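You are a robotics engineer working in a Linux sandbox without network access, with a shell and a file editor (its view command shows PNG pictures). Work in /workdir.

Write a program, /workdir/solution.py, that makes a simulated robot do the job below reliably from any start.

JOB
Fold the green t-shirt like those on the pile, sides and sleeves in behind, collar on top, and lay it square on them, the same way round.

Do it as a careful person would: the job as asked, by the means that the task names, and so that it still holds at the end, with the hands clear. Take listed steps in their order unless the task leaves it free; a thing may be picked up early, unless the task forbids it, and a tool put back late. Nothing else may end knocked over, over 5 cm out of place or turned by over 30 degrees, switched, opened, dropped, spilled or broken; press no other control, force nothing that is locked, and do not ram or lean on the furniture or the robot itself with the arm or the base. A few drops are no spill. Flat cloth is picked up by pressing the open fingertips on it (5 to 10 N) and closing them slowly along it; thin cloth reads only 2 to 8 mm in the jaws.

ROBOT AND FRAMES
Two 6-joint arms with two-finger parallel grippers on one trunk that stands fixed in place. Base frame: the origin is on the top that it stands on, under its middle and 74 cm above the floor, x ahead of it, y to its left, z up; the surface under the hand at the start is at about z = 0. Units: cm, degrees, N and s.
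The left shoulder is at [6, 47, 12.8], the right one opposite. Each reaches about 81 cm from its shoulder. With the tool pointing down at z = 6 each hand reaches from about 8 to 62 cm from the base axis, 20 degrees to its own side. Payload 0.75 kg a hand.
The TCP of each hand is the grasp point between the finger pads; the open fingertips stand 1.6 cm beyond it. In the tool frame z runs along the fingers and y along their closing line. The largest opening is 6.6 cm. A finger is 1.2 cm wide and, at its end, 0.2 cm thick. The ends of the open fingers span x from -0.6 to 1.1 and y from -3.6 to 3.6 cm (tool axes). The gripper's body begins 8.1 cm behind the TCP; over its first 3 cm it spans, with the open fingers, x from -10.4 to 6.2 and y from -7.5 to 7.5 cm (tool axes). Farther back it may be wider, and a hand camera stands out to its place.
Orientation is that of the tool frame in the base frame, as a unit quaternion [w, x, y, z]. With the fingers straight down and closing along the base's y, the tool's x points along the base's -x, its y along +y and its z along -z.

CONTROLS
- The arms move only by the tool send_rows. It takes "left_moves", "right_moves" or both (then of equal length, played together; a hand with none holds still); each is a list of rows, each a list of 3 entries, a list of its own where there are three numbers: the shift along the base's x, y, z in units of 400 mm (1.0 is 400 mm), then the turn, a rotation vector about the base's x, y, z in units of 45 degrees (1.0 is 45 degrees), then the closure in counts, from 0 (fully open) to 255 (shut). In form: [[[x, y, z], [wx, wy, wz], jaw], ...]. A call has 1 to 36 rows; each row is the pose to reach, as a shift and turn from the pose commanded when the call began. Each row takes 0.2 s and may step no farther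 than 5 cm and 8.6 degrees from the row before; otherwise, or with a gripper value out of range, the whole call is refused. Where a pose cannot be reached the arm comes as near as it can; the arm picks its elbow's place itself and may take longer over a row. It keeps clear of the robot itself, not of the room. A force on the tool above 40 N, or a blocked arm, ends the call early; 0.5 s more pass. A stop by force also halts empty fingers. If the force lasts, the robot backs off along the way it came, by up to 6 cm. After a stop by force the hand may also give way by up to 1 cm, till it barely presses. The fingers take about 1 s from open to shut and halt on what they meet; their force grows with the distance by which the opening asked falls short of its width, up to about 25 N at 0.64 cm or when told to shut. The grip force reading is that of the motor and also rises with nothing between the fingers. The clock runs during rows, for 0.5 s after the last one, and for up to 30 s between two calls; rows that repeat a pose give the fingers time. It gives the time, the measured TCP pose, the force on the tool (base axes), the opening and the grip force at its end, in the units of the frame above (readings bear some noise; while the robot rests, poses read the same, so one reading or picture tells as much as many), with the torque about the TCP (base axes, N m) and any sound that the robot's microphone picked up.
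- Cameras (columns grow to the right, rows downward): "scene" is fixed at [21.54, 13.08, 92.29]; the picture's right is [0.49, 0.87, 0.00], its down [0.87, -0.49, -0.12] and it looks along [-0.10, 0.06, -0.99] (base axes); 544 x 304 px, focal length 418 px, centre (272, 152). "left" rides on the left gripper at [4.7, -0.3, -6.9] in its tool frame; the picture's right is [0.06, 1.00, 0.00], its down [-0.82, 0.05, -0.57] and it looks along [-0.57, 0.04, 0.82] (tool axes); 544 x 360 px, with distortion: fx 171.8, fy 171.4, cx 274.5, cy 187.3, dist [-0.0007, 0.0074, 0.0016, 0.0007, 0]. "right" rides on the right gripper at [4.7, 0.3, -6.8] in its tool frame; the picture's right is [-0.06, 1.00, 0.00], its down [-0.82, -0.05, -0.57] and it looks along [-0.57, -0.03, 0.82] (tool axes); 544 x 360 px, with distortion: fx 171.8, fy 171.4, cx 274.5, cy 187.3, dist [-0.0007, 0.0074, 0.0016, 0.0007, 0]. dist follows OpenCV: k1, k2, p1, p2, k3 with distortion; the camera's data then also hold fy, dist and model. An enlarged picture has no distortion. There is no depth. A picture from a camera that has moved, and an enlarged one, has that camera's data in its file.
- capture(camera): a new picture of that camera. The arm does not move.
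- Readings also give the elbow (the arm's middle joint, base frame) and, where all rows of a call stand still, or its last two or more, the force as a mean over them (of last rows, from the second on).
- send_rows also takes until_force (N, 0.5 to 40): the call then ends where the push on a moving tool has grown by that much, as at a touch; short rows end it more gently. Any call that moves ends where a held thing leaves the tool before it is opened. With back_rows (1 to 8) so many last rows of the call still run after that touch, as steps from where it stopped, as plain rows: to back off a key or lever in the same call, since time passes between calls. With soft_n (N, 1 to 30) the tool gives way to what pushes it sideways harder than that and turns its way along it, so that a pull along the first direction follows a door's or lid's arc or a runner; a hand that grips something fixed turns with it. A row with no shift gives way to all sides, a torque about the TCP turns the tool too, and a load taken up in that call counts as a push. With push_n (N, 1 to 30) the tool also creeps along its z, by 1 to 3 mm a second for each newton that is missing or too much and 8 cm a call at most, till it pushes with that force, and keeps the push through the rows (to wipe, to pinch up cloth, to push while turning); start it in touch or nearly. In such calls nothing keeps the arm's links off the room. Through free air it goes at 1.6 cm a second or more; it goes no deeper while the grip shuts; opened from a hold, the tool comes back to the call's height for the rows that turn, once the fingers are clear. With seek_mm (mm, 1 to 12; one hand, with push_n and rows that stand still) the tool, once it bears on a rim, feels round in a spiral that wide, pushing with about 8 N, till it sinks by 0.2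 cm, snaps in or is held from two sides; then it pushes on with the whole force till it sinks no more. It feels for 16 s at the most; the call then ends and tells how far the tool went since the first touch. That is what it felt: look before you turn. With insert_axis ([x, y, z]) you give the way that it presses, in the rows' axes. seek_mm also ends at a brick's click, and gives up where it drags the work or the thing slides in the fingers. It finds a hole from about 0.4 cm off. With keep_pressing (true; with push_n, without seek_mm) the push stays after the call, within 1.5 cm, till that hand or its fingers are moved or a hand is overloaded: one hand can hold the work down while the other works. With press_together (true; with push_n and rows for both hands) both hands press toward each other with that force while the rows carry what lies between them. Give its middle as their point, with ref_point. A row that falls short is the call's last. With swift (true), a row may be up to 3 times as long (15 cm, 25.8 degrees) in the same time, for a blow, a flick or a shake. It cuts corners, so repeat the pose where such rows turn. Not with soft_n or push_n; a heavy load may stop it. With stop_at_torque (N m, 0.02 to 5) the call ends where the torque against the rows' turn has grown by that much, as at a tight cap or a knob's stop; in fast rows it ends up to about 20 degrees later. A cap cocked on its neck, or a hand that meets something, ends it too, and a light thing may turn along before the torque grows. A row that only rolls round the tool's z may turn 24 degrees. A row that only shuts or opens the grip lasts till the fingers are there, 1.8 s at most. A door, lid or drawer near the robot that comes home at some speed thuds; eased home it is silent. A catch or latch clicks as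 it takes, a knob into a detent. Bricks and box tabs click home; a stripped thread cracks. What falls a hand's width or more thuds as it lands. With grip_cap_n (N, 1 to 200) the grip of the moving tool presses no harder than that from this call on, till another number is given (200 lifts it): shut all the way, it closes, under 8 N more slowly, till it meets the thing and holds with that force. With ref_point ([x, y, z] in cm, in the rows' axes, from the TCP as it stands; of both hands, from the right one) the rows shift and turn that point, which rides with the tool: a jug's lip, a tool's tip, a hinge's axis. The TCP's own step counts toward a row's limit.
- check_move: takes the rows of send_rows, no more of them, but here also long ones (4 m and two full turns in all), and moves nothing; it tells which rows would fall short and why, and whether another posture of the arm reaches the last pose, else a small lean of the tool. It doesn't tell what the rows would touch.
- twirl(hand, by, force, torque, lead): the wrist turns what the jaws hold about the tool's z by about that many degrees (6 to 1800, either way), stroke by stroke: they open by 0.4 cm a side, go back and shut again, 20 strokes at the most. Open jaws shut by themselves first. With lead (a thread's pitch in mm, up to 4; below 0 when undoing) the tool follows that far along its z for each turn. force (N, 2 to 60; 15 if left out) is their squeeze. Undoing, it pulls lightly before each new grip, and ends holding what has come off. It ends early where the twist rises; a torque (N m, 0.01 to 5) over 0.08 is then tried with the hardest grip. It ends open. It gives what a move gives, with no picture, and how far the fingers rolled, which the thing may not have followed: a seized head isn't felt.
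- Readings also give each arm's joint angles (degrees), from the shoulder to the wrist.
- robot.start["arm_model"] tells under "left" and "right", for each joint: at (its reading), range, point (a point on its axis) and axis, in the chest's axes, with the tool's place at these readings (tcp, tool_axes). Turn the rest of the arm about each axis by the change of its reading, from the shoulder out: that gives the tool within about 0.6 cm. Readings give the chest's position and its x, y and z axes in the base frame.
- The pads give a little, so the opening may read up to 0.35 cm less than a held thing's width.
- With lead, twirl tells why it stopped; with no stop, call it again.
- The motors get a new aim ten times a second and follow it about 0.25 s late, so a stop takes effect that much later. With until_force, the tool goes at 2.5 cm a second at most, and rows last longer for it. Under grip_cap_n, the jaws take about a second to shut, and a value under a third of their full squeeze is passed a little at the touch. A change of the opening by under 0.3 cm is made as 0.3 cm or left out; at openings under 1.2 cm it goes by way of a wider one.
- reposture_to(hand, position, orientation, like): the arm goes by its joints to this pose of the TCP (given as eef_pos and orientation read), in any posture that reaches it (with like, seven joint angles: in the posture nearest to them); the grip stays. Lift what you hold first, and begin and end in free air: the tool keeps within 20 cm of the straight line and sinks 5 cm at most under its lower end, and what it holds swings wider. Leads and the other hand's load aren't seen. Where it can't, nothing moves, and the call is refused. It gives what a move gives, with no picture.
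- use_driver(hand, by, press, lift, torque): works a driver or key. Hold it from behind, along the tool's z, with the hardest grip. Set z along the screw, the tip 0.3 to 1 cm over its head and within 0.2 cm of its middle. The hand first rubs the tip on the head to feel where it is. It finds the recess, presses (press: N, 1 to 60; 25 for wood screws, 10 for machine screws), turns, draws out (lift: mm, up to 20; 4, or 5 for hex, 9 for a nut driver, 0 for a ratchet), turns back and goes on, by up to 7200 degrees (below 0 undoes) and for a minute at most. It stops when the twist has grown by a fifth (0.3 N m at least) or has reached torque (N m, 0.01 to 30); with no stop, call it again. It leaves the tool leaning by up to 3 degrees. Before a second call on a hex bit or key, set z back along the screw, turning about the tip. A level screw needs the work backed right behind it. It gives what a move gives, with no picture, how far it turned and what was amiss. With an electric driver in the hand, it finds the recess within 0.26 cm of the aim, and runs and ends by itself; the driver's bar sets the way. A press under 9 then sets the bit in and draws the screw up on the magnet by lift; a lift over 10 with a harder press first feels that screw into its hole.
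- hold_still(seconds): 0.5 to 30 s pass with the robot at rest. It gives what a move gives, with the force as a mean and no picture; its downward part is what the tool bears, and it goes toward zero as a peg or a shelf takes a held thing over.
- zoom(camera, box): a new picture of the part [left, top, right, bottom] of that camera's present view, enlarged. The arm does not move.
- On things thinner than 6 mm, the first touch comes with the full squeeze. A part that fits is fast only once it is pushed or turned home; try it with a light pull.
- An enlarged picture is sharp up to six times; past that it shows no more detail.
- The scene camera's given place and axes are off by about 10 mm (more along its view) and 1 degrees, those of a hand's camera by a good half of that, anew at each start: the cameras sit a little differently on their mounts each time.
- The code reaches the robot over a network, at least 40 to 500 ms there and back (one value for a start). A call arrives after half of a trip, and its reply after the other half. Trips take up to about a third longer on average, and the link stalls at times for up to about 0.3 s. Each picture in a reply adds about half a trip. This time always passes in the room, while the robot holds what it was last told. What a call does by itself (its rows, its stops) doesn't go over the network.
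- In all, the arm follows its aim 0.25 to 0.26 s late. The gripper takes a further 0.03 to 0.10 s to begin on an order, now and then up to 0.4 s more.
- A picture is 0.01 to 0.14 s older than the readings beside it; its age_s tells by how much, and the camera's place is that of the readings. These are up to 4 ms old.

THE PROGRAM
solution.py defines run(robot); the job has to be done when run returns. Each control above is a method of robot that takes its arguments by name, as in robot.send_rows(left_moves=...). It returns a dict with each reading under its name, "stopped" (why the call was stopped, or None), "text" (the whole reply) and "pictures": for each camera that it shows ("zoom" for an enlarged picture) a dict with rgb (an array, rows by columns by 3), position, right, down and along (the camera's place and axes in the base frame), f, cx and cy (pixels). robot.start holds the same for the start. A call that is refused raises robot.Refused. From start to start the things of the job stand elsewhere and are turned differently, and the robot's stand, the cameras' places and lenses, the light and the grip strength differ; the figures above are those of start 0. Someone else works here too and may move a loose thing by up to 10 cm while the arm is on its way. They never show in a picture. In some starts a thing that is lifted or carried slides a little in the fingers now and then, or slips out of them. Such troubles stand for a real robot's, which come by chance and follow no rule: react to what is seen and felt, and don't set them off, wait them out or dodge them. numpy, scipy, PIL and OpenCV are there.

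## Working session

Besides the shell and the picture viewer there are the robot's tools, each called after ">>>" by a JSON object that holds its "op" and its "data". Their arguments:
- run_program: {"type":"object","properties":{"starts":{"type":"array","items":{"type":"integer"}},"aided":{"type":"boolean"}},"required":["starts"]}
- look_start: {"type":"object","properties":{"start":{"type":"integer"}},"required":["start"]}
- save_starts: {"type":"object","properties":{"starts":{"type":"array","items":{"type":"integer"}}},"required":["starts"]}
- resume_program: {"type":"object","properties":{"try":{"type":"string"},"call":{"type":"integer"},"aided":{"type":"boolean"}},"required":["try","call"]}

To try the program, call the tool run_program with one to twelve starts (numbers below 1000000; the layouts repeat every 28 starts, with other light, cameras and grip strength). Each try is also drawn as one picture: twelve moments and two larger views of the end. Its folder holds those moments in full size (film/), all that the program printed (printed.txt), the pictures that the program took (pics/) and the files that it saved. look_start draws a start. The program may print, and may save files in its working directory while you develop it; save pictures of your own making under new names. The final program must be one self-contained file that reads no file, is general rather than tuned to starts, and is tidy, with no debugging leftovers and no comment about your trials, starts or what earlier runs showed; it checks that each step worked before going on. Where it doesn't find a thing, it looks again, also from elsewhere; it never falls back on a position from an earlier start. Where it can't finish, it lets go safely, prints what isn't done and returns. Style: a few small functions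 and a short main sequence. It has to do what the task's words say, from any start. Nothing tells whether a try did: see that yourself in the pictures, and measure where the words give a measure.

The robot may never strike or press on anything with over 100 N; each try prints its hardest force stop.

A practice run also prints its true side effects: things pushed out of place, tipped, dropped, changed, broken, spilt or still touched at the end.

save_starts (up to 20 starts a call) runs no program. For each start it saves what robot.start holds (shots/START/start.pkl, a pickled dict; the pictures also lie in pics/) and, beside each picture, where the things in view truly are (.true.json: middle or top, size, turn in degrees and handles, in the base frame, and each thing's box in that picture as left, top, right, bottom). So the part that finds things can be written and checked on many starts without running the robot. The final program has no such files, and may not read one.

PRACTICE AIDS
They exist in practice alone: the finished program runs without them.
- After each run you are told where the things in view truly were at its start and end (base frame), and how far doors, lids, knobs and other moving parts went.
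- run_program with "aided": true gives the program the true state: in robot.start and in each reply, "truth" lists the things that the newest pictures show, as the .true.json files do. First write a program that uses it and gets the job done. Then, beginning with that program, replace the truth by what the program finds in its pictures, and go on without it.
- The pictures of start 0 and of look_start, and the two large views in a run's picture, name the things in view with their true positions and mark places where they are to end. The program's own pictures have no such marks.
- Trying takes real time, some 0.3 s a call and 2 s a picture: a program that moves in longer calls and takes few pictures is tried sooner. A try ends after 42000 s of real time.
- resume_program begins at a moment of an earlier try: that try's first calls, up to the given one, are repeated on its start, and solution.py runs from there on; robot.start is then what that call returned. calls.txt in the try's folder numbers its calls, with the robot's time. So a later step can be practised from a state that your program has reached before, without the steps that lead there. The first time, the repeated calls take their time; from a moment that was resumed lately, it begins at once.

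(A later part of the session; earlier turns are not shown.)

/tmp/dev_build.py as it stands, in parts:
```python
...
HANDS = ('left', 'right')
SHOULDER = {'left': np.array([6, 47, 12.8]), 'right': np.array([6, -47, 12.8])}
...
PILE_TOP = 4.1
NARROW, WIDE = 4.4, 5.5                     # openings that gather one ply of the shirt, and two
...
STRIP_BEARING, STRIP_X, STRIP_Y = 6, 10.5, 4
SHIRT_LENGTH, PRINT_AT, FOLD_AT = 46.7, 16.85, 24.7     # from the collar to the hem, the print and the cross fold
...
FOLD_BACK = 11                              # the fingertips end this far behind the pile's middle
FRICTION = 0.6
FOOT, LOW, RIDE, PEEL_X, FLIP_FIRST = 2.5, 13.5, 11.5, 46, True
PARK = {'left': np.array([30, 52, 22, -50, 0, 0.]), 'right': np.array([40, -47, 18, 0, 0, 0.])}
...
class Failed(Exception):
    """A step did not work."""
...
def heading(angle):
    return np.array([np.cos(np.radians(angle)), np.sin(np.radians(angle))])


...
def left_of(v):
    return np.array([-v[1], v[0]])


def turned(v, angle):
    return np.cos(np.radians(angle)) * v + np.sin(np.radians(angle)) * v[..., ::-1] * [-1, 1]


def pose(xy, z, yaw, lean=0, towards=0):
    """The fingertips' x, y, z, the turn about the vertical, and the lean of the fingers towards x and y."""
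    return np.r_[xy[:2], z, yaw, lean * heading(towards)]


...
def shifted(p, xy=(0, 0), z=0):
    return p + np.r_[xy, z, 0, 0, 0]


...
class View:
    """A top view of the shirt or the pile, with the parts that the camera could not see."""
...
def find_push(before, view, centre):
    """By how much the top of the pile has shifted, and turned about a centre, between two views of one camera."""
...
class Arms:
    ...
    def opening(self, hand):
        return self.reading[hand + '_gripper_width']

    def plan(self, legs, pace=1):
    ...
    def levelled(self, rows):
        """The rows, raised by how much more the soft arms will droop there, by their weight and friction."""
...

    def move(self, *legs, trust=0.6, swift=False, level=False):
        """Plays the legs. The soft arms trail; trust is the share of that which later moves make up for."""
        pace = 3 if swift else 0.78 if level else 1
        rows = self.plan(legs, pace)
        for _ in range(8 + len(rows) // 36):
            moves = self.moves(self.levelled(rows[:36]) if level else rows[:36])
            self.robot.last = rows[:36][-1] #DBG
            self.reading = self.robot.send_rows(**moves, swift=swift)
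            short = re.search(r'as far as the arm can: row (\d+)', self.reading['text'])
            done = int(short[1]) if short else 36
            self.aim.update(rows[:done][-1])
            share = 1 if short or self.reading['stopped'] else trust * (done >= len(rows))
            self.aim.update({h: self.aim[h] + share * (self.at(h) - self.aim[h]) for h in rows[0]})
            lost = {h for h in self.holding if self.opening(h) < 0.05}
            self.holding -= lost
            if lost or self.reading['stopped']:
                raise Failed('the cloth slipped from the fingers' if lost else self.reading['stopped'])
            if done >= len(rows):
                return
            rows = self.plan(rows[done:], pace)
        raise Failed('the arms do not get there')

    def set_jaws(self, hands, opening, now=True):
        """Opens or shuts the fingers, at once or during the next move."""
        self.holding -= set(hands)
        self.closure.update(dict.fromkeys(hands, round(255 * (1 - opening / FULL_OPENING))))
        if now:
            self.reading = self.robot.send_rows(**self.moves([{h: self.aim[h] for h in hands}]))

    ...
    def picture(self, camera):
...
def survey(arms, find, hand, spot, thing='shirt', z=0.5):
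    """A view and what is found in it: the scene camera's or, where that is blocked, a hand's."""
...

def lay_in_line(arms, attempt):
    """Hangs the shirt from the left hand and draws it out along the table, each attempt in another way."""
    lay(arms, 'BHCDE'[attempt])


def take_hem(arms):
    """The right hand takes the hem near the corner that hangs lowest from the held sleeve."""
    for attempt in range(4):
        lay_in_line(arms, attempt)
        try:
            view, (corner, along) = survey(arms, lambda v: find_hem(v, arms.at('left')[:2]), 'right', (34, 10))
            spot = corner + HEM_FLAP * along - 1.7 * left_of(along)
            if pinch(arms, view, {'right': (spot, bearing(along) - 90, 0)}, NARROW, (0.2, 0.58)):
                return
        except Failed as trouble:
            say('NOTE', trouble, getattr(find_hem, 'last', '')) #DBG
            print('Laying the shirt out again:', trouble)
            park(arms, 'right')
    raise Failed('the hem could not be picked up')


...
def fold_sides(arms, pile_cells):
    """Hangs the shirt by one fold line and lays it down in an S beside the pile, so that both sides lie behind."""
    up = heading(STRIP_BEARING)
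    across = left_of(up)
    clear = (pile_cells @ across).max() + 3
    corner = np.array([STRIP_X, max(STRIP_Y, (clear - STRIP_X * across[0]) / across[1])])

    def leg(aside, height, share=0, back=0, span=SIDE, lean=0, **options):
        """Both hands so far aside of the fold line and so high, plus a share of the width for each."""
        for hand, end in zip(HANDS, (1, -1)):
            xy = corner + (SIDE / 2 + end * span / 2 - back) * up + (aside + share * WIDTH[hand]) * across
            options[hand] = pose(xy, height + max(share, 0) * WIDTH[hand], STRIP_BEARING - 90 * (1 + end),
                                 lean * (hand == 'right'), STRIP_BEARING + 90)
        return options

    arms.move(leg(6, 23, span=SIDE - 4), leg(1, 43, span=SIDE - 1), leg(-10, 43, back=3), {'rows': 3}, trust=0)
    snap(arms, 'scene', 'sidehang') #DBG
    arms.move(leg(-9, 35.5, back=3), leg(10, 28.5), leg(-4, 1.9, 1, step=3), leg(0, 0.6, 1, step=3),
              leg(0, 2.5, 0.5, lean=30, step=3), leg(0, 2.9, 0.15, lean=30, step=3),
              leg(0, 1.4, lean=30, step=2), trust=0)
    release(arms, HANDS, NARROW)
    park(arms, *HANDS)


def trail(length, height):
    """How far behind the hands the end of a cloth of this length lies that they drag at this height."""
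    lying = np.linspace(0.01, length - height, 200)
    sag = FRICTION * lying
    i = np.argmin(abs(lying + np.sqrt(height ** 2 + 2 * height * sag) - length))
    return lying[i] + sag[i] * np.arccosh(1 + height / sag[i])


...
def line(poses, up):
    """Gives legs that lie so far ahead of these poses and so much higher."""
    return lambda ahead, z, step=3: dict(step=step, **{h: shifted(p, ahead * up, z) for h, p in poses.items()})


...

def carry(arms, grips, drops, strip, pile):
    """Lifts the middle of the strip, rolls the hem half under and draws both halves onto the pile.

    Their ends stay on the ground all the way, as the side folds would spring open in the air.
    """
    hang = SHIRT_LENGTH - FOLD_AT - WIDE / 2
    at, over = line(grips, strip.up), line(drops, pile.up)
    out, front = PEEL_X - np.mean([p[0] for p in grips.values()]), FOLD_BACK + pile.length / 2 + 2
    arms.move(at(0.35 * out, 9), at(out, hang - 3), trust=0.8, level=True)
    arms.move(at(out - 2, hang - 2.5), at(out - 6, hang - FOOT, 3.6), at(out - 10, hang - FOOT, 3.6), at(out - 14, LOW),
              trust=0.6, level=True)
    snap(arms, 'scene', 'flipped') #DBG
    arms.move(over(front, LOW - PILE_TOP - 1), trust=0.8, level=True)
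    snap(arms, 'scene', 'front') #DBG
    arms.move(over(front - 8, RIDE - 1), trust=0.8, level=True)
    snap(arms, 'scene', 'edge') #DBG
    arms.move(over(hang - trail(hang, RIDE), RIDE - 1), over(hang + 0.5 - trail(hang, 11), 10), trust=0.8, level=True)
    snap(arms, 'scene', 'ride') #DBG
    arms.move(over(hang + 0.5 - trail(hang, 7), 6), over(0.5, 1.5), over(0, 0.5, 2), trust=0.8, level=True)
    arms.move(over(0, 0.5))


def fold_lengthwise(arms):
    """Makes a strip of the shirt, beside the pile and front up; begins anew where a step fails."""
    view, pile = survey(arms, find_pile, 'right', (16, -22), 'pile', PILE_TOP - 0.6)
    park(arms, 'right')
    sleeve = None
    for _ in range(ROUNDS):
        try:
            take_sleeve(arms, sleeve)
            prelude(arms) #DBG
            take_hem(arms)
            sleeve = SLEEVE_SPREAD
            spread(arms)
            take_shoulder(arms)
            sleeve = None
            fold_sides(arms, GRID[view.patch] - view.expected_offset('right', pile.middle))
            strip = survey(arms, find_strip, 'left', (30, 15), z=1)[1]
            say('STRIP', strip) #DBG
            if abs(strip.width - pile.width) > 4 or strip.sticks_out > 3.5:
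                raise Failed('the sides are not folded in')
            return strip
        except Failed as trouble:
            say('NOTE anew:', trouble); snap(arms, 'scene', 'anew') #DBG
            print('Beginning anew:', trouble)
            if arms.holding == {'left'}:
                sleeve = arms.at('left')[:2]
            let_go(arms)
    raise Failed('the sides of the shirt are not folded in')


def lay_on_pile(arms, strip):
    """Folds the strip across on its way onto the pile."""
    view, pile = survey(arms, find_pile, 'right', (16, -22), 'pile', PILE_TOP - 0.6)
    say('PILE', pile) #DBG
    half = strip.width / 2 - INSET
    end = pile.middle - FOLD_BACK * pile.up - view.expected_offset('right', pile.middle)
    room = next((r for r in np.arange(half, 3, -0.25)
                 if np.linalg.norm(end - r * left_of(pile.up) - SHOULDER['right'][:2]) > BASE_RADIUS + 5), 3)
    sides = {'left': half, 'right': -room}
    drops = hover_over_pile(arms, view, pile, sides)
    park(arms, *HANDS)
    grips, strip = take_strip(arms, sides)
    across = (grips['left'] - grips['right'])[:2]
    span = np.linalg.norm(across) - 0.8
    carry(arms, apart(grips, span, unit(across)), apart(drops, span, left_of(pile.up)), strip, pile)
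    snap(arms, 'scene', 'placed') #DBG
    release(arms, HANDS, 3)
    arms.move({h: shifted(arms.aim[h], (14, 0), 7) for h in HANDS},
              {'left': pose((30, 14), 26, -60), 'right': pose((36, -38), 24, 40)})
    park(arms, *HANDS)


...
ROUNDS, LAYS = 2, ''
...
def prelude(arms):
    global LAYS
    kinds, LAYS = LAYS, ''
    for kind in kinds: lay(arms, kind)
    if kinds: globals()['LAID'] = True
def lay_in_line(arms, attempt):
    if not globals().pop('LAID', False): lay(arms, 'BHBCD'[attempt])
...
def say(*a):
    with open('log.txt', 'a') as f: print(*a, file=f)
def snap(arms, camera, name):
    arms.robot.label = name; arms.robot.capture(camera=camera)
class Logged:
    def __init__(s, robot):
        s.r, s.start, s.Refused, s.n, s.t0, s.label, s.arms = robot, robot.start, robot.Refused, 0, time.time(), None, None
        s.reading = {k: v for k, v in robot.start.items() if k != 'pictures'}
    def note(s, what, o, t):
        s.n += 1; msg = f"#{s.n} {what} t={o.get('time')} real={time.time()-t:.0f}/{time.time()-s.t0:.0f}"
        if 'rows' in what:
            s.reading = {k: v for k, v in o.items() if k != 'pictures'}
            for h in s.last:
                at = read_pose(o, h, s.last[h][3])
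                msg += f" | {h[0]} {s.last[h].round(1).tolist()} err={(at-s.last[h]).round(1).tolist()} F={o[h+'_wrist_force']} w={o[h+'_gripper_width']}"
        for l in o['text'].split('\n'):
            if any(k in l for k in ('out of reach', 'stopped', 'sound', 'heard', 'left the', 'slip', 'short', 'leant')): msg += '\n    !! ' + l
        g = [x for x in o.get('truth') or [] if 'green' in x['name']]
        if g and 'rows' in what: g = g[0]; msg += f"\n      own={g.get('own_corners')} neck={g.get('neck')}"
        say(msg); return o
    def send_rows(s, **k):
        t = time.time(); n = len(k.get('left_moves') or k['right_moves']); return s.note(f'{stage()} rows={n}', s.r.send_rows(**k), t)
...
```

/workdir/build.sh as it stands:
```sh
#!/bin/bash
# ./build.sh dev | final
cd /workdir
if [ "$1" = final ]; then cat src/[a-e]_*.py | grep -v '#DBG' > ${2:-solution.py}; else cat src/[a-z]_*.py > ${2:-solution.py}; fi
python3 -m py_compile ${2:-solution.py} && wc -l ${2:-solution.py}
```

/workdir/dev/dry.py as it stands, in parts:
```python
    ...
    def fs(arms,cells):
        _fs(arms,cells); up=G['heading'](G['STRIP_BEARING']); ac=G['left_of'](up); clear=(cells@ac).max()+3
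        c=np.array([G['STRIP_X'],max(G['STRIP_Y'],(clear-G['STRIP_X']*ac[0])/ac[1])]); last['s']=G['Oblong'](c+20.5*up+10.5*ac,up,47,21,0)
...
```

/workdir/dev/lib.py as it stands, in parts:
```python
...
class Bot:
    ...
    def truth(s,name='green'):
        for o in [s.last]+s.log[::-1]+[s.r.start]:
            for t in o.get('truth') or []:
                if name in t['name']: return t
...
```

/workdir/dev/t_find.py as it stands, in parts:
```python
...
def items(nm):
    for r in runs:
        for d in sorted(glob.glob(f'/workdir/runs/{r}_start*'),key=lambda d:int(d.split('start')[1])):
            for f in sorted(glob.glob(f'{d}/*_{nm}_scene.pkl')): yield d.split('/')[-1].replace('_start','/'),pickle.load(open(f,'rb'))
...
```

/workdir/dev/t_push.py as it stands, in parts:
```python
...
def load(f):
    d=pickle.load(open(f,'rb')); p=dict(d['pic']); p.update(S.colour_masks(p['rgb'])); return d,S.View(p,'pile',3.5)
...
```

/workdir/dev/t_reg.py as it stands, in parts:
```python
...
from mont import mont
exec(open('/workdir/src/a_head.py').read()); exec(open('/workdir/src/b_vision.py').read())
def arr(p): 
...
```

View /workdir/view/a.png

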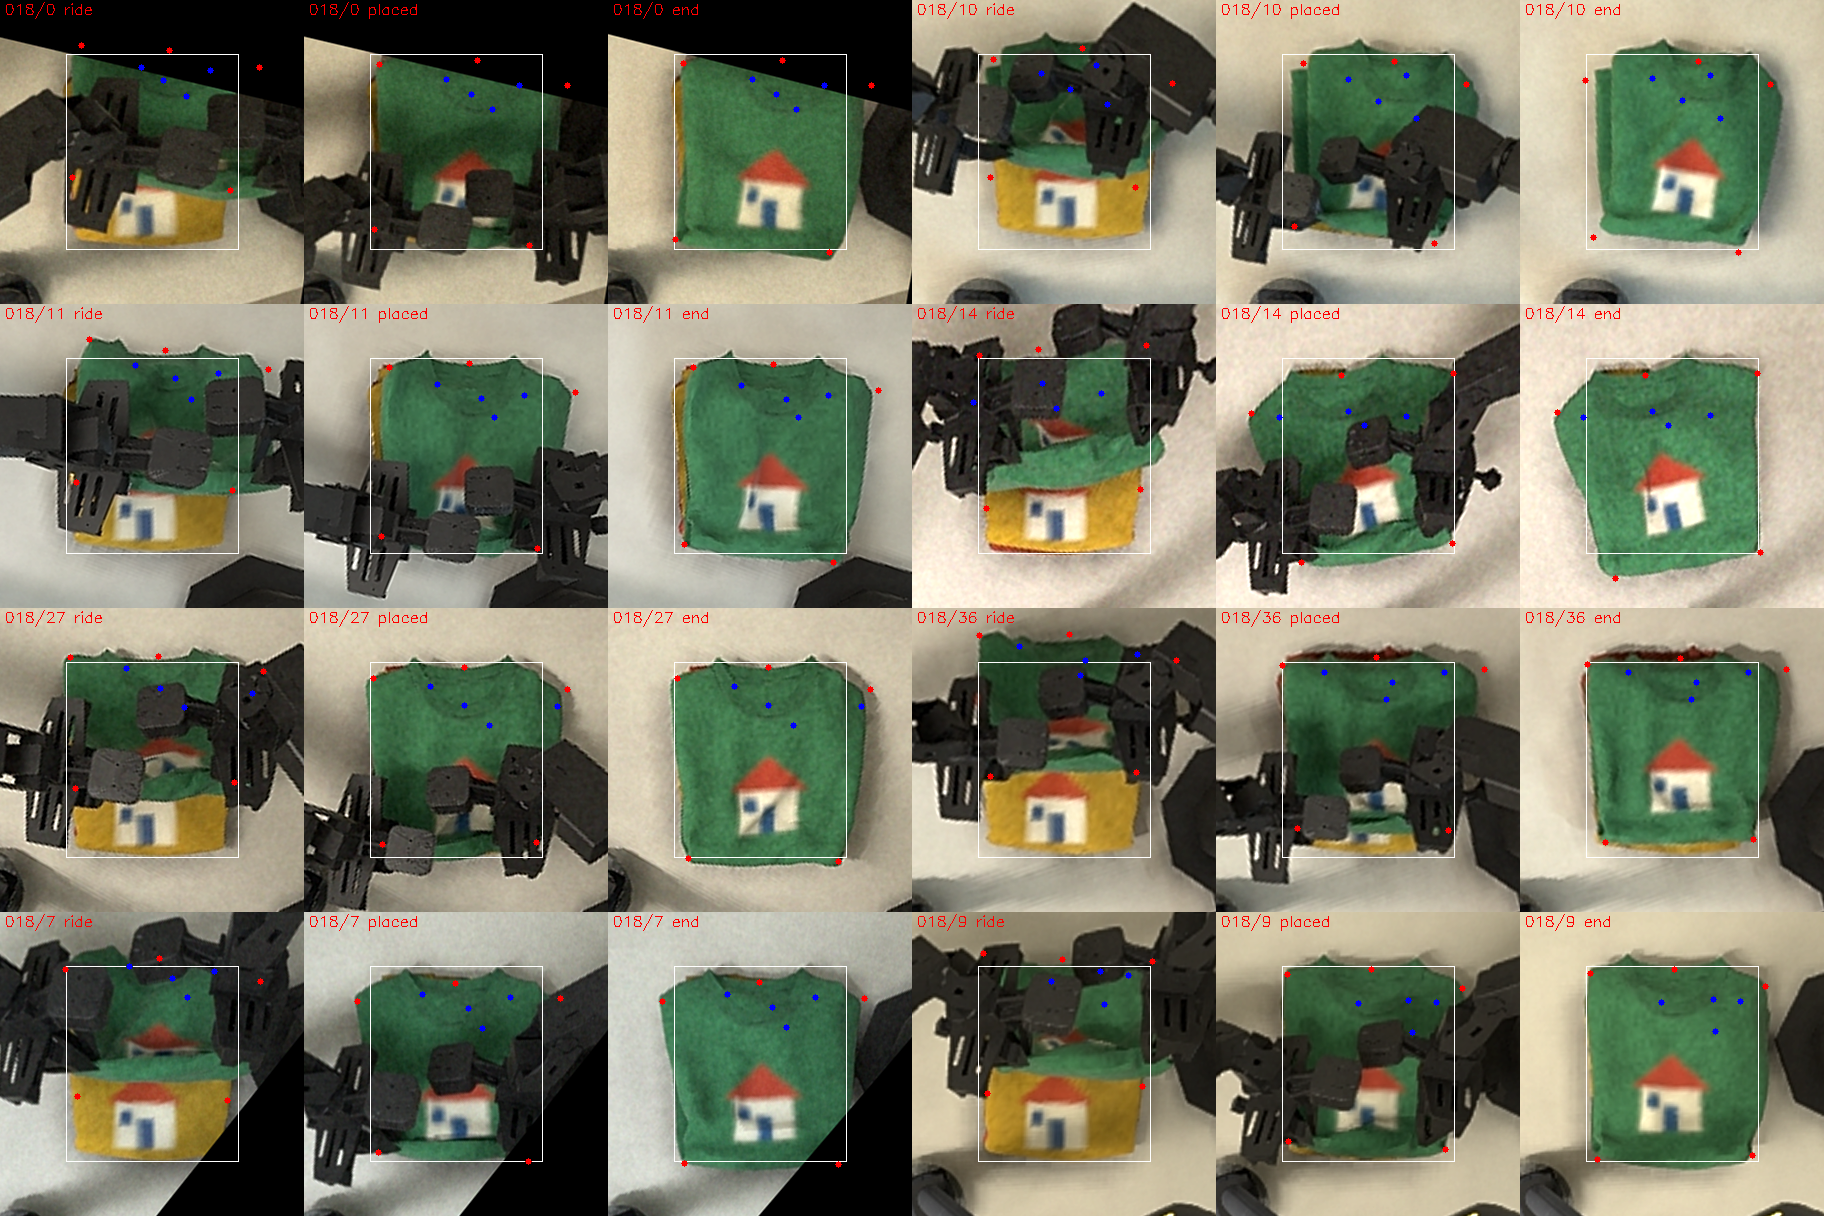

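```bash
cd /workdir; python3 - <<'EOF'
import re
p='src/d_motion.py'; s=open(p).read()
old=s[s.index("    def move(self, *legs"):s.index("    def set_jaws")]
new='''    def move(self, *legs, trust=0.6, level=False):
        """Plays the legs. The soft arms trail; trust is the share of that which later moves make up for.

        A level move goes in short stages, which keep the hands at their height.
        """
        pace, batch = (0.78, 4) if level else (1, 36)
        rows = self.plan(legs, pace)
        for _ in range(8 + 2 * len(rows) // batch):
            moves = self.moves(self.levelled(rows[:batch]) if level else rows[:batch])
            self.robot.last = rows[:batch][-1] #DBG
            self.reading = self.robot.send_rows(**moves)
            short = re.search(r'as far as the arm can: row (\\d+)', self.reading['text'])
            done = int(short[1]) if short else batch
            self.aim.update(rows[:done][-1])
            share = 1 if short or self.reading['stopped'] else 0.8 if level else trust * (done >= len(rows))
            self.aim.update({h: self.aim[h] + share * (self.at(h) - self.aim[h]) for h in rows[0]})
            lost = {h for h in self.holding if self.opening(h) < 0.05}
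            self.holding -= lost
            if lost or self.reading['stopped']:
                raise Failed('the cloth slipped from the fingers' if lost else self.reading['stopped'])
            if done >= len(rows):
                return
            rows = self.plan(rows[done:], pace)
        raise Failed('the arms do not get there')

'''
s=s.replace(old,new); open(p,'w').write(s)

p='src/e_steps.py'; s=open(p).read()
old=s[s.index("def lay_in_line"):s.index("def take_hem")]
new='''def lay_in_line(arms, shake_up):
    """Hangs the shirt from the left hand and draws it out along the table; to shake it up, heaps it first."""
    def legs(*poses):
        return [{'left': pose(p, *p[2:])} for p in poses]

    if shake_up:
        arms.move(*legs((36, 40, 24, -90), (33, 20, 22, -60), (26, 16, 12, -20), (28, 24, 7, -20), (26, 14, 39, -40)))
    arms.move(*legs((44, -7, 56, -55)), {'rows': 4})
    snap(arms, 'scene', 'hang') #DBG
    arms.move(*legs((43, 2, 50, -62), (41, 15, 45, -70), (39.5, 28, 38, -80), (38, 39, 30, -85),
                    (38, 50, 19, -90), (38, 59, 3.4, -90)))


'''
s=s.replace(old,new)
s=s.replace('''    for attempt in range(4):
        lay_in_line(arms, attempt)''','''    for attempt in range(3):
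        lay_in_line(arms, shake_up=attempt > 0)''')
s=s.replace("            prelude(arms) #DBG\n","")
s=s.replace("clear = (pile_cells @ across).max() + 3\n","clear = (pile_cells @ across + np.where(pile_cells[:, 0] < STRIP_X + 6, 6.5, 3)).max()\n")
old=s[s.index("def carry"):s.index("def fold_lengthwise")]
new='''def follow_pile(arms, drops, pile, before):
    """The drop poses and their heading, moved along with the top of the pile if that has been pushed."""
    push = find_push(before, View(arms.picture('scene'), 'pile', before.z), pile.middle)
    say('NOTE push', push.round(1)) #DBG
    push *= np.interp(np.linalg.norm(push / [1, 1, 4]), [0.7, 1.5, 3, 4], [0, 0.7, 0.7, 1])
    return swung(drops, push[2], FOLD_BACK * pile.up, push[:2]), turned(pile.up, push[2])


def swung(poses, angle, pivot=0, shift=0):
    """These poses turned about a pivot, which is given from their middle, and then shifted."""
    centre = np.mean([p[:2] for p in poses.values()], 0) + pivot
    return {h: np.r_[centre + shift + turned(p[:2] - centre, angle), p[2], p[3] + angle, turned(p[4:], angle)]
            for h, p in poses.items()}


def run_up(drops, up):
    """How far ahead of the drop poses the hands can begin to draw the shirt onto the pile."""
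    def fits(left, right):
        return max(left[0], right[0]) < 46 and np.linalg.norm(left[:2] - SHOULDER['left'][:2]) < 76

    return next((d for d in range(RUN_UP, 25, -1) if fits(*(shifted(drops[h], d * up) for h in HANDS))), 25)


def carry(arms, grips, drops, strip, pile, before):
    """Lifts the middle of the strip, rolls the hem half under and draws both halves onto the pile.

    Their ends stay on the ground all the way, as the side folds would spring open in the air.
    """
    hang, base = SHIRT_LENGTH - FOLD_AT - WIDE / 2, PILE_TOP + 1
    at, over = line(grips, strip.up), line(drops, pile.up)
    out, front = PEEL_X - np.mean([p[0] for p in grips.values()]), FOLD_BACK + pile.length / 2 + 2
    arms.move(at(0.35 * out, 8.5), level=True)
    arms.move(at(out, hang - 3), level=True)
    snap(arms, 'scene', 'lifted') #DBG
    if FLIP_FIRST:
        arms.move(at(out - 9, hang - FOOT), at(out - 15, LOW), level=True)
        snap(arms, 'scene', 'flipped') #DBG
        arms.move(over(min(front + 3, run_up(drops, pile.up)), LOW - base), level=True)
    else:
        far = run_up(drops, pile.up)
        arms.move(over(far, hang - FOOT - base), level=True)
        snap(arms, 'scene', 'flipped') #DBG
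        arms.move(over(max(front, far - 9), hang - FOOT - base), *[over(front, RIDE - 1)] * (far - 9 > front), level=True)
    arms.robot.label = 'front' #DBG
    over = line(*follow_pile(arms, drops, pile, before))
    arms.move(over(front - 8, RIDE - 1), level=True)
    snap(arms, 'scene', 'edge') #DBG
    arms.move(over(SHORT + hang - trail(hang, RIDE), RIDE - 1), level=True)
    arms.robot.label = 'ride' #DBG
    drops, up = follow_pile(arms, drops, pile, before)
    over = line(drops, up)
    arms.move(over(SHORT + hang + 0.5 - trail(hang, 7), 6), over(SHORT + 0.5, 1.5), level=True)
    snap(arms, 'scene', 'short') #DBG
    over = line(swung(drops, steer(arms)), up)
    arms.move(over(0, 0.5, 1), level=True)
    arms.move(over(0, 0.5))


'''
s=s.replace(old,new)
s=s.replace('''    view, pile = survey(arms, find_pile, 'right', (16, -22), 'pile', PILE_TOP - 0.6)
    say('PILE', pile) #DBG
''','''    before = View(arms.picture('scene'), 'pile', PILE_TOP - 0.6)
    view, pile = survey(arms, find_pile, 'right', (16, -22), 'pile', before.z)
    say('PILE', pile) #DBG
''')
s=s.replace("left_of(pile.up)), strip, pile)","left_of(pile.up)), strip, pile, before)")
open(p,'w').write(s)
p='src/a_head.py'; s=open(p).read()
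s=s.replace("FOOT, LOW, RIDE, PEEL_X, FLIP_FIRST = 2.5, 13.5, 11.5, 46, True","FOOT, LOW, RIDE, PEEL_X, FLIP_FIRST, RUN_UP, SHORT, ROUNDS = 2.5, 13.5, 11.5, 46, True, 35, 3, 2")
open(p,'w').write(s)
open('src/y_variants.py','w').write('''
def steer(arms):
    r = arms.robot; g, y = r.truth.get('green'), r.truth.get('yellow')
    if not g or not y: return 0
    e = (np.array(g['neck'][:2]) - y['centre'][:2]) @ left_of(heading(y['yaw'] + 90))
    say('NOTE steer', round(e, 2)); return float(np.clip(-np.degrees(e / 21), -7, 7))
LAT = dict(FLIP_FIRST=False)
VARIANTS = {
    42: LAT, 49: dict(LAT, RIDE=9), 30: dict(LAT, RUN_UP=48), 63: dict(LAT, RIDE=9), 38: dict(LAT, FOOT=1.5), 31: dict(LAT, FOOT=1.5, RUN_UP=48, RIDE=9),
    34: dict(RIDE=9), 40: dict(RIDE=9), 41: {}, 50: {}, 37: dict(FOOT=1.5), 33: dict(FOOT=3.5, RIDE=9),
}
''')
p='src/z_dbg.py'; s=open(p).read()
s=s.replace("        s.reading = {k: v for k, v in robot.start.items() if k != 'pictures'}\n","        s.reading = {k: v for k, v in robot.start.items() if k != 'pictures'}; s.truth = {}\n")
s=s.replace("        g = [x for x in o.get('truth') or [] if 'green' in x['name']]\n","        s.truth.update({k: x for x in o.get('truth') or [] for k in ('green', 'yellow') if k in x['name']})\n        g = [x for x in o.get('truth') or [] if 'green' in x['name']]\n")
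open(p,'w').write(s)
EOF
./build.sh dev /tmp/dev_build.py; sed -i "s/clear=(cells@ac).max()+3/clear=(cells@ac+np.where(cells[:,0]<G['STRIP_X']+6,6.5,3)).max()/" dev/dry.py; (python3 dev/dry.py 42,49,30,63,38,31 > /tmp/d1.txt 2>&1; cat /tmp/d1.txt | cut -c1-220); python3 - <<'EOF'
import json,glob
for i in range(28):
    t=json.load(open(glob.glob(f'/workdir/shots/{i}/pics/*scene.true.json')[0])) if glob.glob(f'/workdir/shots/{i}/pics/*scene.true.json') else None
    if t is None: print(i,glob.glob(f'/workdir/shots/{i}/*')); break
    t=t if isinstance(t,list) else t.get('things',t)
    y=[x for x in t if 'yellow' in x['name']]
    print(i,y and (y[0]['centre'][:2],y[0]['yaw']+90),end='; ')
EOF
```

```text
1039 /tmp/dev_build.py
Traceback (most recent call last):
  File "/workdir/dev/dry.py", line 41, in <module>
    m=M(i,'017_start2'); G['run'](m); print(i,'sim time',round(m.t),'rows',m.rows,'calls',m.calls,'cpu',round(time.process_time()-t,1)); sys.stdout.flush(); os.system('grep -E "^(DROPS|FAILED|NOTE)" log.txt')
                         ~~~~~~~~^^^
  File "<string>", line 1037, in run
  File "<string>", line 967, in run
  File "<string>", line 953, in lay_on_pile
  File "<string>", line 894, in carry
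TypeError: can't multiply sequence by non-int of type 'numpy.bool'
0 ([13.8, -23.4], -16.0); 1 ([6.1, -25.1], 13.0); 2 ([13.8, -23.0], 10.0); 3 ([13.9, -25.1], 0.0); 4 ([14.2, -25.5], -14.0); 5 ([17.0, -21.8], 29.0); 6 ([16.4, -23.8], -16.0); 7 ([14.2, -24.4], -25.0); 8 ([20.5, -24.1], -3.0); 9 ([11.1, -21.7], -19.0); 10 []; 11 ([24.3, -25.6], 16.0); 12 ([20.1, -22.4], 17.0); 13 ([11.4, -22.2], 10.0); 14 ([21.9, -15.9], -29.0); 15 ([19.0, -22.7], -4.0); 16 ([13.0, -20.8], -10.0); 17 ([18.6, -25.5], -5.0); 18 ([10.4, -21.6], 6.0); 19 ([13.0, -20.8], -9.0); 20 ([16.5, -22.0], -9.0); 21 ([22.9, -23.0], -13.0); 22 ([4.8, -24.3], 0.0); 23 ([21.0, -22.3], 28.0); 24 ([17.1, -24.4], 17.0); 25 []; 26 ([17.2, -23.2], -16.0); 27 ([22.2, -13.9], 20.0); 
```

```bash
cd /workdir; sed -i 's/\* (far - 9 > front), level/* int(far - 9 > front), level/' src/e_steps.py; ./build.sh dev /tmp/dev_build.py; time (python3 dev/dry.py 42,49,30,63,38,31,34,40,41,50,37,33 > /tmp/d1.txt 2>&1; grep -v "NOTE push\|NOTE span" /tmp/d1.txt | cut -c1-200); grep carry /tmp/dry/start42/log.txt | grep rows | sed -E 's/real=[0-9\/]+//; s/F=\[[^]]*\]//g; s/err=\[[^]]*\]//g; s/layonpile.//; s/, /,/g' | cut -c1-200
```

```text
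1039 /tmp/dev_build.py
42 sim time 138 rows 431 calls 56 cpu 4.3
DROPS {'left': [21.2, -8.0, 5.1, -130.8, -26.3, -27.4], 'right': [13.3, -22.4, 5.1, 51.2, -19.3, 10.6]} {'left': 8.2, 'right': np.float64(-8.2)} 0.0
NOTE steer 30.35
49 sim time 137 rows 429 calls 55 cpu 5.3
DROPS {'left': [20.3, -14.4, 5.1, -115.5, -18.1, -33.4], 'right': [16.5, -30.3, 5.1, 66.5, -21.4, 5.1]} {'left': 8.2, 'right': np.float64(-8.2)} 0.0
NOTE steer 43.31
30 sim time 135 rows 423 calls 53 cpu 5.5
DROPS {'left': [8.2, -15.4, 5.1, -91.4, -2.9, -37.9], 'right': [11.2, -31.3, 5.1, 90.6, -21.6, -4.0]} {'left': 8.2, 'right': np.float64(-7.949999999999999)} 0.0
NOTE steer 44.36
63 sim time 139 rows 437 calls 56 cpu 6.0
DROPS {'left': [14.7, -15.4, 5.1, -127.1, -24.5, -29.1], 'right': [7.7, -30.3, 5.1, 54.9, -19.9, 9.3]} {'left': 8.2, 'right': np.float64(-8.2)} 0.0
NOTE steer 39.41
38 sim time 133 rows 421 calls 52 cpu 4.8
DROPS {'left': [18.0, 0.6, 5.1, -107.8, -13.5, -35.5], 'right': [16.3, -15.7, 5.1, 74.2, -21.9, 2.2]} {'left': 8.2, 'right': np.float64(-8.2)} 0.0
31 sim time 137 rows 426 calls 55 cpu 4.0
DROPS {'left': [11.6, -16.8, 5.1, -101.6, -9.6, -36.8], 'right': [11.7, -32.5, 5.1, 80.4, -22.0, -0.2]} {'left': 8.2, 'right': np.float64(-7.449999999999999)} 0.0
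NOTE steer 47.4
34 sim time 139 rows 433 calls 56 cpu 4.2
DROPS {'left': [16.8, -16.8, 5.1, -117.2, -19.1, -32.8], 'right': [12.5, -32.6, 5.1, 64.8, -21.2, 5.8]} {'left': 8.2, 'right': np.float64(-8.2)} 0.0
NOTE steer 43.79
40 sim time 135 rows 423 calls 53 cpu 4.0
DROPS {'left': [13.8, -12.3, 5.1, -84.7, 1.5, -38.0], 'right': [18.7, -28.0, 5.1, 97.3, -21.0, -6.5]} {'left': 8.2, 'right': np.float64(-8.2)} 0.0
NOTE steer 35.46
41 sim time 135 rows 424 calls 53 cpu 3.8
DROPS {'left': [7.5, -13.7, 5.1, -91.8, -3.2, -37.9], 'right': [10.4, -29.8, 5.1, 90.2, -21.7, -3.9]} {'left': 8.2, 'right': np.float64(-8.2)} 0.0
NOTE steer 41.39
50 sim time 143 rows 456 calls 56 cpu 5.9
DROPS {'left': [0.8, -16.3, 5.1, -101.2, -17.9, -34.4], 'right': [1.0, -32.7, 5.1, 80.7, -22.0, -0.3]} {'left': 8.2, 'right': np.float64(-8.2)} 0.01
NOTE steer 43.9
37 sim time 138 rows 432 calls 55 cpu 6.9
DROPS {'left': [11.5, -15.4, 5.1, -121.5, -21.5, -31.3], 'right': [6.0, -30.9, 5.1, 60.5, -20.7, 7.4]} {'left': 8.2, 'right': np.float64(-8.2)} 0.0
NOTE steer 37.09
33 sim time 134 rows 422 calls 53 cpu 6.7
DROPS {'left': [12.0, -17.5, 5.1, -72.2, 9.7, -36.7], 'right': [19.1, -29.7, 5.1, 109.8, -19.1, -10.9]} {'left': 8.2, 'right': np.float64(-5.949999999999999)} 0.0
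NOTE steer 39.11
#70 carry rows=4 t=105.8  | l [34.7,24.0,10.1,-84.0,2.9,-27.8]   w=0.4 | r [36.1,10.4,10.1,96.0,-2.9,27.8]   w=0.4
#71 carry rows=4 t=107.3  | l [43.1,24.9,16.3,-84.0,2.9,-27.8]   w=0.4 | r [44.5,11.3,16.5,96.0,9.5,44.1]   w=0.4
#72 carry rows=1 t=108.2  | l [45.2,25.1,17.9,-84.0,2.9,-27.8]   w=0.4 | r [46.6,11.5,17.9,96.0,13.5,48.1]   w=0.4
#74 carry rows=4 t=110.1  | l [44.1,13.8,17.6,-95.7,-4.4,-27.7]   w=0.4 | r [43.5,0.6,18.0,84.8,5.3,38.7]   w=0.4
#75 carry rows=4 t=111.6  | l [43.0,2.5,17.3,-107.4,-11.7,-27.6]   w=0.4 | r [40.4,-10.3,17.6,73.6,-2.9,29.3]   w=0.4
#76 carry rows=4 t=113.1  | l [41.9,-8.8,17.0,-119.1,-6.1,-44.4]   w=0.4 | r [37.3,-21.1,17.2,62.4,-11.1,20.0]   w=0.4
#77 carry rows=4 t=114.6  | l [41.0,-18.6,16.8,-129.4,4.4,-63.0]   w=0.4 | r [34.6,-30.6,16.8,52.6,-18.2,11.8]   w=0.4
#78 carry rows=1 t=115.5  | l [40.8,-20.0,16.8,-130.8,6.8,-66.0]   w=0.4 | r [34.3,-32.0,16.8,51.2,-19.3,10.6]   w=0.4
#80 carry rows=4 t=117.4  | l [37.7,-18.3,16.8,-130.8,-1.9,-58.3]   w=0.4 | r [31.1,-30.3,16.7,51.2,-19.3,10.6]   w=0.4
#81 carry rows=3 t=118.7  | l [35.3,-17.0,16.8,-130.8,-9.0,-54.1]   w=0.4 | r [28.7,-29.0,16.8,51.2,-19.3,10.6]   w=0.4
#83 carry rows=4 t=120.6  | l [29.7,-13.9,15.9,-130.8,-19.1,-40.4]   w=0.4 | r [23.1,-25.9,15.8,51.2,-19.3,10.6]   w=0.4
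#84 carry rows=1 t=121.5  | l [28.3,-13.1,15.6,-130.8,-21.8,-37.2]   w=0.4 | r [21.7,-25.1,15.6,51.2,-19.3,10.6]   w=0.4
#86 carry rows=3 t=123.2  | l [22.8,-10.1,15.6,-130.8,-26.3,-27.4]   w=0.4 | r [16.2,-22.1,15.6,51.2,-19.3,10.6]   w=0.4
#88 carry rows=4 t=125.1  | l [16.7,-6.8,6.6,-130.8,-26.3,-27.4]   w=0.4 | r [10.2,-18.7,6.6,51.2,-19.3,10.6]   w=0.4
#90 carry rows=4 t=127.0  | l [14.9,-5.8,5.7,-136.4,-28.8,-24.7]   w=0.4 | r [7.1,-17.0,5.7,45.6,-18.1,12.4]   w=0.4
#91 carry rows=1 t=127.9  | l [14.4,-5.5,5.6,-137.8,-29.5,-24.0]   w=0.4 | r [6.4,-16.6,5.6,44.2,-17.8,12.9]   w=0.4
#92 carry rows=1 t=128.8  | l [14.4,-5.5,5.6,-137.8,-29.5,-24.0]   w=0.4 | r [6.4,-16.6,5.6,44.2,-17.8,12.9]   w=0.4
real	1m1.865s
user	1m1.517s
sys	0m1.071s
```

```bash
cd /workdir; ./build.sh dev; rm -rf src_019; cp -r src src_019; ls runs | cut -d_ -f1 | sort -u | tail -n 2
```

```text
1039 solution.py
017
018
```

>>> {"op": "run_program", "data": {"starts": [42,49,30,63,38,31,34,40,41,50,37,33], "aided": true}}

```text
start 42: the program ran to its end; ended at 177 s after 96 calls; force stops 0; side effects: none; picture: runs/019_start42/film.png
truly, at the start (base frame, cm): green t-shirt middle [23.1, 14.1, 2.6], its own corners (two of the hem, then the upper outer ends) [[23.2, 8.2, 0.6], [19.8, 12.4, 0.2], [26.6, 13.8, 0.1], [9.5, 19.4, 0.7]], the middle of its top edge [21.0, 19.3, 0.2], 20% lying open; folded yellow t-shirt middle [21.9, -15.9, 3.1], turned -119.0 degrees; folded red t-shirt middle [22.4, -16.6, 1.0], turned -122.0 degrees
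truly, at the end (base frame, cm): green t-shirt middle [20.9, -15.1, 5.6], its own corners (two of the hem, then the upper outer ends) [[33.1, -15.4, 4.4], [24.2, -26.2, 5.0], [29.4, -17.4, 4.5], [25.5, -19.5, 4.9]], the middle of its top edge [31.1, -20.8, 3.0], 28% lying open; folded yellow t-shirt middle [19.7, -14.8, 3.1], turned -120.0 degrees; folded red t-shirt middle [20.3, -15.6, 1.0], turned -122.0 degrees

start 49: the program ran to its end; ended at 215 s after 113 calls; force stops 0; side effects: none; picture: runs/019_start49/film.png
truly, at the start (base frame, cm): green t-shirt middle [20.8, 18.2, 2.6], its own corners (two of the hem, then the upper outer ends) [[22.2, 12.4, 0.6], [18.0, 15.7, 0.2], [24.2, 18.6, 0.1], [6.3, 20.1, 0.7]], the middle of its top edge [17.5, 22.7, 0.2], 20% lying open; folded yellow t-shirt middle [22.9, -23.0, 3.1], turned -103.0 degrees; folded red t-shirt middle [23.6, -24.3, 1.0], turned -106.0 degrees
truly, at the end (base frame, cm): green t-shirt middle [21.1, -23.1, 5.5], its own corners (two of the hem, then the upper outer ends) [[30.7, -24.0, 4.6], [27.8, -24.3, 5.0], [28.9, -25.3, 4.8], [27.0, -28.1, 4.2]], the middle of its top edge [32.2, -26.1, 2.6], 28% lying open; folded yellow t-shirt middle [19.6, -22.9, 3.1], turned -107.0 degrees; folded red t-shirt middle [20.3, -24.0, 1.0], turned -110.0 degrees

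start 30: the program ran to its end; ended at 167 s after 95 calls; force stops 0; side effects: none; picture: runs/019_start30/film.png
truly, at the start (base frame, cm): green t-shirt middle [15.2, 17.7, 2.6], its own corners (two of the hem, then the upper outer ends) [[17.6, 12.2, 0.6], [12.8, 14.8, 0.2], [18.5, 18.7, 0.1], [0.6, 17.4, 0.7]], the middle of its top edge [11.3, 21.6, 0.2], 20% lying open; folded yellow t-shirt middle [13.8, -23.0, 3.1], turned -80.0 degrees; folded red t-shirt middle [15.1, -22.9, 1.0], turned -83.0 degrees
truly, at the end (base frame, cm): green t-shirt middle [12.8, -25.0, 5.3], its own corners (two of the hem, then the upper outer ends) [[21.3, -21.7, 5.4], [22.8, -28.9, 4.9], [19.5, -20.4, 6.0], [20.0, -27.9, 4.7]], the middle of its top edge [23.6, -22.7, 2.9], 27% lying open; folded red t-shirt middle [12.6, -23.8, 1.0], turned -85.0 degrees; folded yellow t-shirt middle [10.8, -23.9, 3.1], turned -83.0 degrees

start 63: the program ran to its end; ended at 236 s after 135 calls; force stops 0; side effects: child tee is still touched; picture: runs/019_start63/film.png
truly, at the start (base frame, cm): green t-shirt middle [21.0, 11.6, 2.6], its own corners (two of the hem, then the upper outer ends) [[20.9, 5.6, 0.6], [17.7, 9.9, 0.2], [24.5, 11.2, 0.1], [7.6, 17.4, 0.7]], the middle of its top edge [19.1, 16.8, 0.2], 20% lying open; folded yellow t-shirt middle [14.2, -24.4, 3.1], turned -115.0 degrees; folded red t-shirt middle [14.7, -25.0, 1.0], turned -118.0 degrees
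truly, at the end (base frame, cm): green t-shirt middle [12.2, -24.2, 5.4], its own corners (two of the hem, then the upper outer ends) [[23.0, -25.5, 4.6], [20.2, -26.8, 4.4], [20.1, -31.8, 4.3], [15.0, -30.4, 4.3]], the middle of its top edge [23.4, -29.5, 3.4], 29% lying open; folded yellow t-shirt middle [12.1, -23.7, 3.1], turned -117.0 degrees; folded red t-shirt middle [12.6, -24.3, 1.0], turned -120.0 degrees

start 38: the program ran to its end; ended at 209 s after 116 calls; force stops 0; side effects: none; picture: runs/019_start38/film.png
truly, at the start (base frame, cm): green t-shirt middle [22.9, 14.1, 2.6], its own corners (two of the hem, then the upper outer ends) [[25.9, 8.9, 0.6], [20.9, 10.9, 0.2], [26.1, 15.5, 0.1], [8.5, 12.0, 0.7]], the middle of its top edge [18.6, 17.6, 0.2], 20% lying open
truly, at the end (base frame, cm): green t-shirt middle [20.7, -10.4, 5.3], its own corners (two of the hem, then the upper outer ends) [[30.8, -8.6, 5.3], [29.4, -13.3, 5.6], [29.2, -13.0, 5.6], [25.3, -16.5, 6.3]], the middle of its top edge [32.3, -11.1, 3.9], 27% lying open

start 31: the program ran to its end; ended at 150 s after 97 calls; force stops 1, the hardest at 42 N; side effects: child tee is still touched; picture: runs/019_start31/film.png
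truly, at the start (base frame, cm): green t-shirt middle [20.1, 19.0, 2.6], its own corners (two of the hem, then the upper outer ends) [[23.3, 13.9, 0.6], [18.2, 15.8, 0.2], [23.3, 20.5, 0.1], [5.7, 16.5, 0.7]], the middle of its top edge [15.7, 22.3, 0.2], 20% lying open; folded yellow t-shirt middle [13.9, -25.1, 3.1], turned -90.0 degrees; folded red t-shirt middle [14.8, -26.0, 1.0], turned -93.0 degrees
truly, at the end (base frame, cm): green t-shirt middle [10.7, -26.6, 5.2], its own corners (two of the hem, then the upper outer ends) [[21.0, -22.2, 5.3], [20.7, -34.4, 4.9], [19.5, -29.5, 4.8], [15.8, -30.9, 4.7]], the middle of its top edge [22.4, -26.9, 4.2], 28% lying open; folded red t-shirt middle [12.3, -26.2, 1.0], turned -94.0 degrees; folded yellow t-shirt middle [10.8, -25.1, 3.1], turned -92.0 degrees

start 34: the program ran to its end; ended at 155 s after 97 calls; force stops 0; side effects: none; picture: runs/019_start34/film.png
truly, at the start (base frame, cm): green t-shirt middle [20.8, 15.9, 2.6], its own corners (two of the hem, then the upper outer ends) [[20.9, 10.0, 0.6], [17.5, 14.2, 0.2], [24.3, 15.6, 0.1], [7.2, 21.2, 0.7]], the middle of its top edge [18.7, 21.1, 0.2], 21% lying open; folded yellow t-shirt middle [16.4, -23.8, 3.1], turned -106.0 degrees; folded red t-shirt middle [17.2, -25.0, 1.0], turned -108.0 degrees
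truly, at the end (base frame, cm): green t-shirt middle [15.0, -24.9, 5.5], its own corners (two of the hem, then the upper outer ends) [[26.9, -23.1, 4.7], [21.8, -31.4, 5.0], [23.9, -27.7, 4.2], [17.5, -29.8, 6.5]], the middle of its top edge [25.9, -28.6, 3.0], 28% lying open; folded red t-shirt middle [15.2, -24.6, 1.0], turned -110.0 degrees; folded yellow t-shirt middle [13.8, -23.3, 3.1], turned -110.0 degrees

start 40: the program ran to its end; ended at 154 s after 95 calls; force stops 0; side effects: none; picture: runs/019_start40/film.png
truly, at the start (base frame, cm): green t-shirt middle [20.7, 11.2, 2.6], its own corners (two of the hem, then the upper outer ends) [[25.1, 7.0, 0.6], [19.7, 7.6, 0.2], [23.4, 13.4, 0.1], [7.4, 5.1, 0.7]], the middle of its top edge [15.6, 13.3, 0.2], 20% lying open; folded yellow t-shirt middle [20.1, -22.4, 3.1], turned -73.0 degrees; folded red t-shirt middle [21.5, -22.1, 1.0], turned -75.0 degrees
truly, at the end (base frame, cm): green t-shirt middle [20.3, -23.8, 5.4], its own corners (two of the hem, then the upper outer ends) [[27.4, -14.9, 4.8], [28.9, -22.6, 5.1], [24.8, -17.4, 6.6], [27.2, -27.6, 5.1]], the middle of its top edge [31.5, -21.1, 3.1], 27% lying open; folded yellow t-shirt middle [18.4, -22.8, 3.1], turned -70.0 degrees; folded red t-shirt middle [19.8, -22.6, 1.0], turned -73.0 degrees

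start 41: the program ran to its end; ended at 219 s after 112 calls; force stops 0; side effects: none; picture: runs/019_start41/film.png
truly, at the start (base frame, cm): green t-shirt middle [17.0, 16.8, 2.6], its own corners (two of the hem, then the upper outer ends) [[20.4, 11.9, 0.6], [15.2, 13.5, 0.2], [20.1, 18.5, 0.1], [2.7, 13.7, 0.7]], the middle of its top edge [12.4, 20.0, 0.2], 20% lying open; folded yellow t-shirt middle [11.4, -22.2, 3.1], turned -80.0 degrees; folded red t-shirt middle [12.8, -22.0, 1.0], turned -82.0 degrees
truly, at the end (base frame, cm): green t-shirt middle [10.3, -23.8, 5.5], its own corners (two of the hem, then the upper outer ends) [[19.4, -18.5, 5.2], [19.7, -27.0, 5.6], [17.5, -20.4, 6.3], [15.6, -27.2, 6.2]], the middle of its top edge [22.2, -21.1, 4.3], 27% lying open; folded yellow t-shirt middle [11.2, -22.2, 3.1], turned -80.0 degrees; folded red t-shirt middle [12.6, -22.1, 1.0], turned -82.0 degrees

start 50: the program ran to its end; ended at 226 s after 129 calls; force stops 0; side effects: none; picture: runs/019_start50/film.png
truly, at the start (base frame, cm): green t-shirt middle [17.1, 15.3, 2.6], its own corners (two of the hem, then the upper outer ends) [[19.0, 9.6, 0.6], [14.5, 12.6, 0.2], [20.5, 16.1, 0.1], [2.5, 16.2, 0.7]], the middle of its top edge [13.6, 19.6, 0.2], 21% lying open; folded yellow t-shirt middle [4.8, -24.3, 3.1], turned -90.0 degrees; folded red t-shirt middle [5.8, -25.1, 1.0], turned -92.0 degrees
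truly, at the end (base frame, cm): green t-shirt middle [3.6, -24.6, 5.5], its own corners (two of the hem, then the upper outer ends) [[13.1, -17.3, 4.6], [12.2, -25.8, 6.6], [10.7, -21.8, 5.5], [8.9, -29.9, 5.6]], the middle of its top edge [16.0, -26.5, 4.5], 28% lying open; folded yellow t-shirt middle [4.8, -24.3, 3.1], turned -90.0 degrees

start 37: the program ran to its end; ended at 224 s after 129 calls; force stops 0; side effects: none; picture: runs/019_start37/film.png
truly, at the start (base frame, cm): green t-shirt middle [15.3, 11.5, 2.6], its own corners (two of the hem, then the upper outer ends) [[15.1, 5.5, 0.6], [12.0, 9.9, 0.2], [18.8, 11.0, 0.1], [2.0, 17.4, 0.7]], the middle of its top edge [13.5, 16.7, 0.2], 21% lying open; folded yellow t-shirt middle [11.1, -21.7, 3.1], turned -109.0 degrees; folded red t-shirt middle [11.7, -22.7, 1.0], turned -112.0 degrees
truly, at the end (base frame, cm): green t-shirt middle [10.2, -22.4, 5.2], its own corners (two of the hem, then the upper outer ends) [[20.1, -22.9, 5.2], [17.1, -29.4, 5.2], [17.6, -25.9, 5.1], [13.9, -28.5, 5.1]], the middle of its top edge [21.7, -26.2, 3.7], 29% lying open; folded yellow t-shirt middle [10.3, -21.4, 3.1], turned -109.0 degrees; folded red t-shirt middle [11.0, -22.4, 1.0], turned -111.0 degrees

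start 33: the program ran to its end; ended at 149 s after 95 calls; force stops 0; side effects: none; picture: runs/019_start33/film.png
truly, at the start (base frame, cm): green t-shirt middle [22.3, 19.6, 2.6], its own corners (two of the hem, then the upper outer ends) [[24.4, 14.0, 0.6], [19.8, 16.9, 0.2], [25.7, 20.5, 0.1], [7.7, 20.0, 0.7]], the middle of its top edge [18.6, 23.8, 0.2], 20% lying open; folded yellow t-shirt middle [17.0, -21.8, 3.1], turned -61.0 degrees; folded red t-shirt middle [18.3, -21.9, 1.0], turned -63.0 degrees
truly, at the end (base frame, cm): green t-shirt middle [16.1, -24.6, 5.1], its own corners (two of the hem, then the upper outer ends) [[24.9, -18.2, 4.1], [26.9, -27.3, 4.5], [20.6, -17.3, 5.6], [22.2, -26.6, 4.7]], the middle of its top edge [26.0, -19.0, 2.9], 28% lying open; folded red t-shirt middle [15.4, -23.7, 1.0], turned -66.0 degrees; folded yellow t-shirt middle [13.1, -23.6, 3.1], turned -69.0 degrees
```

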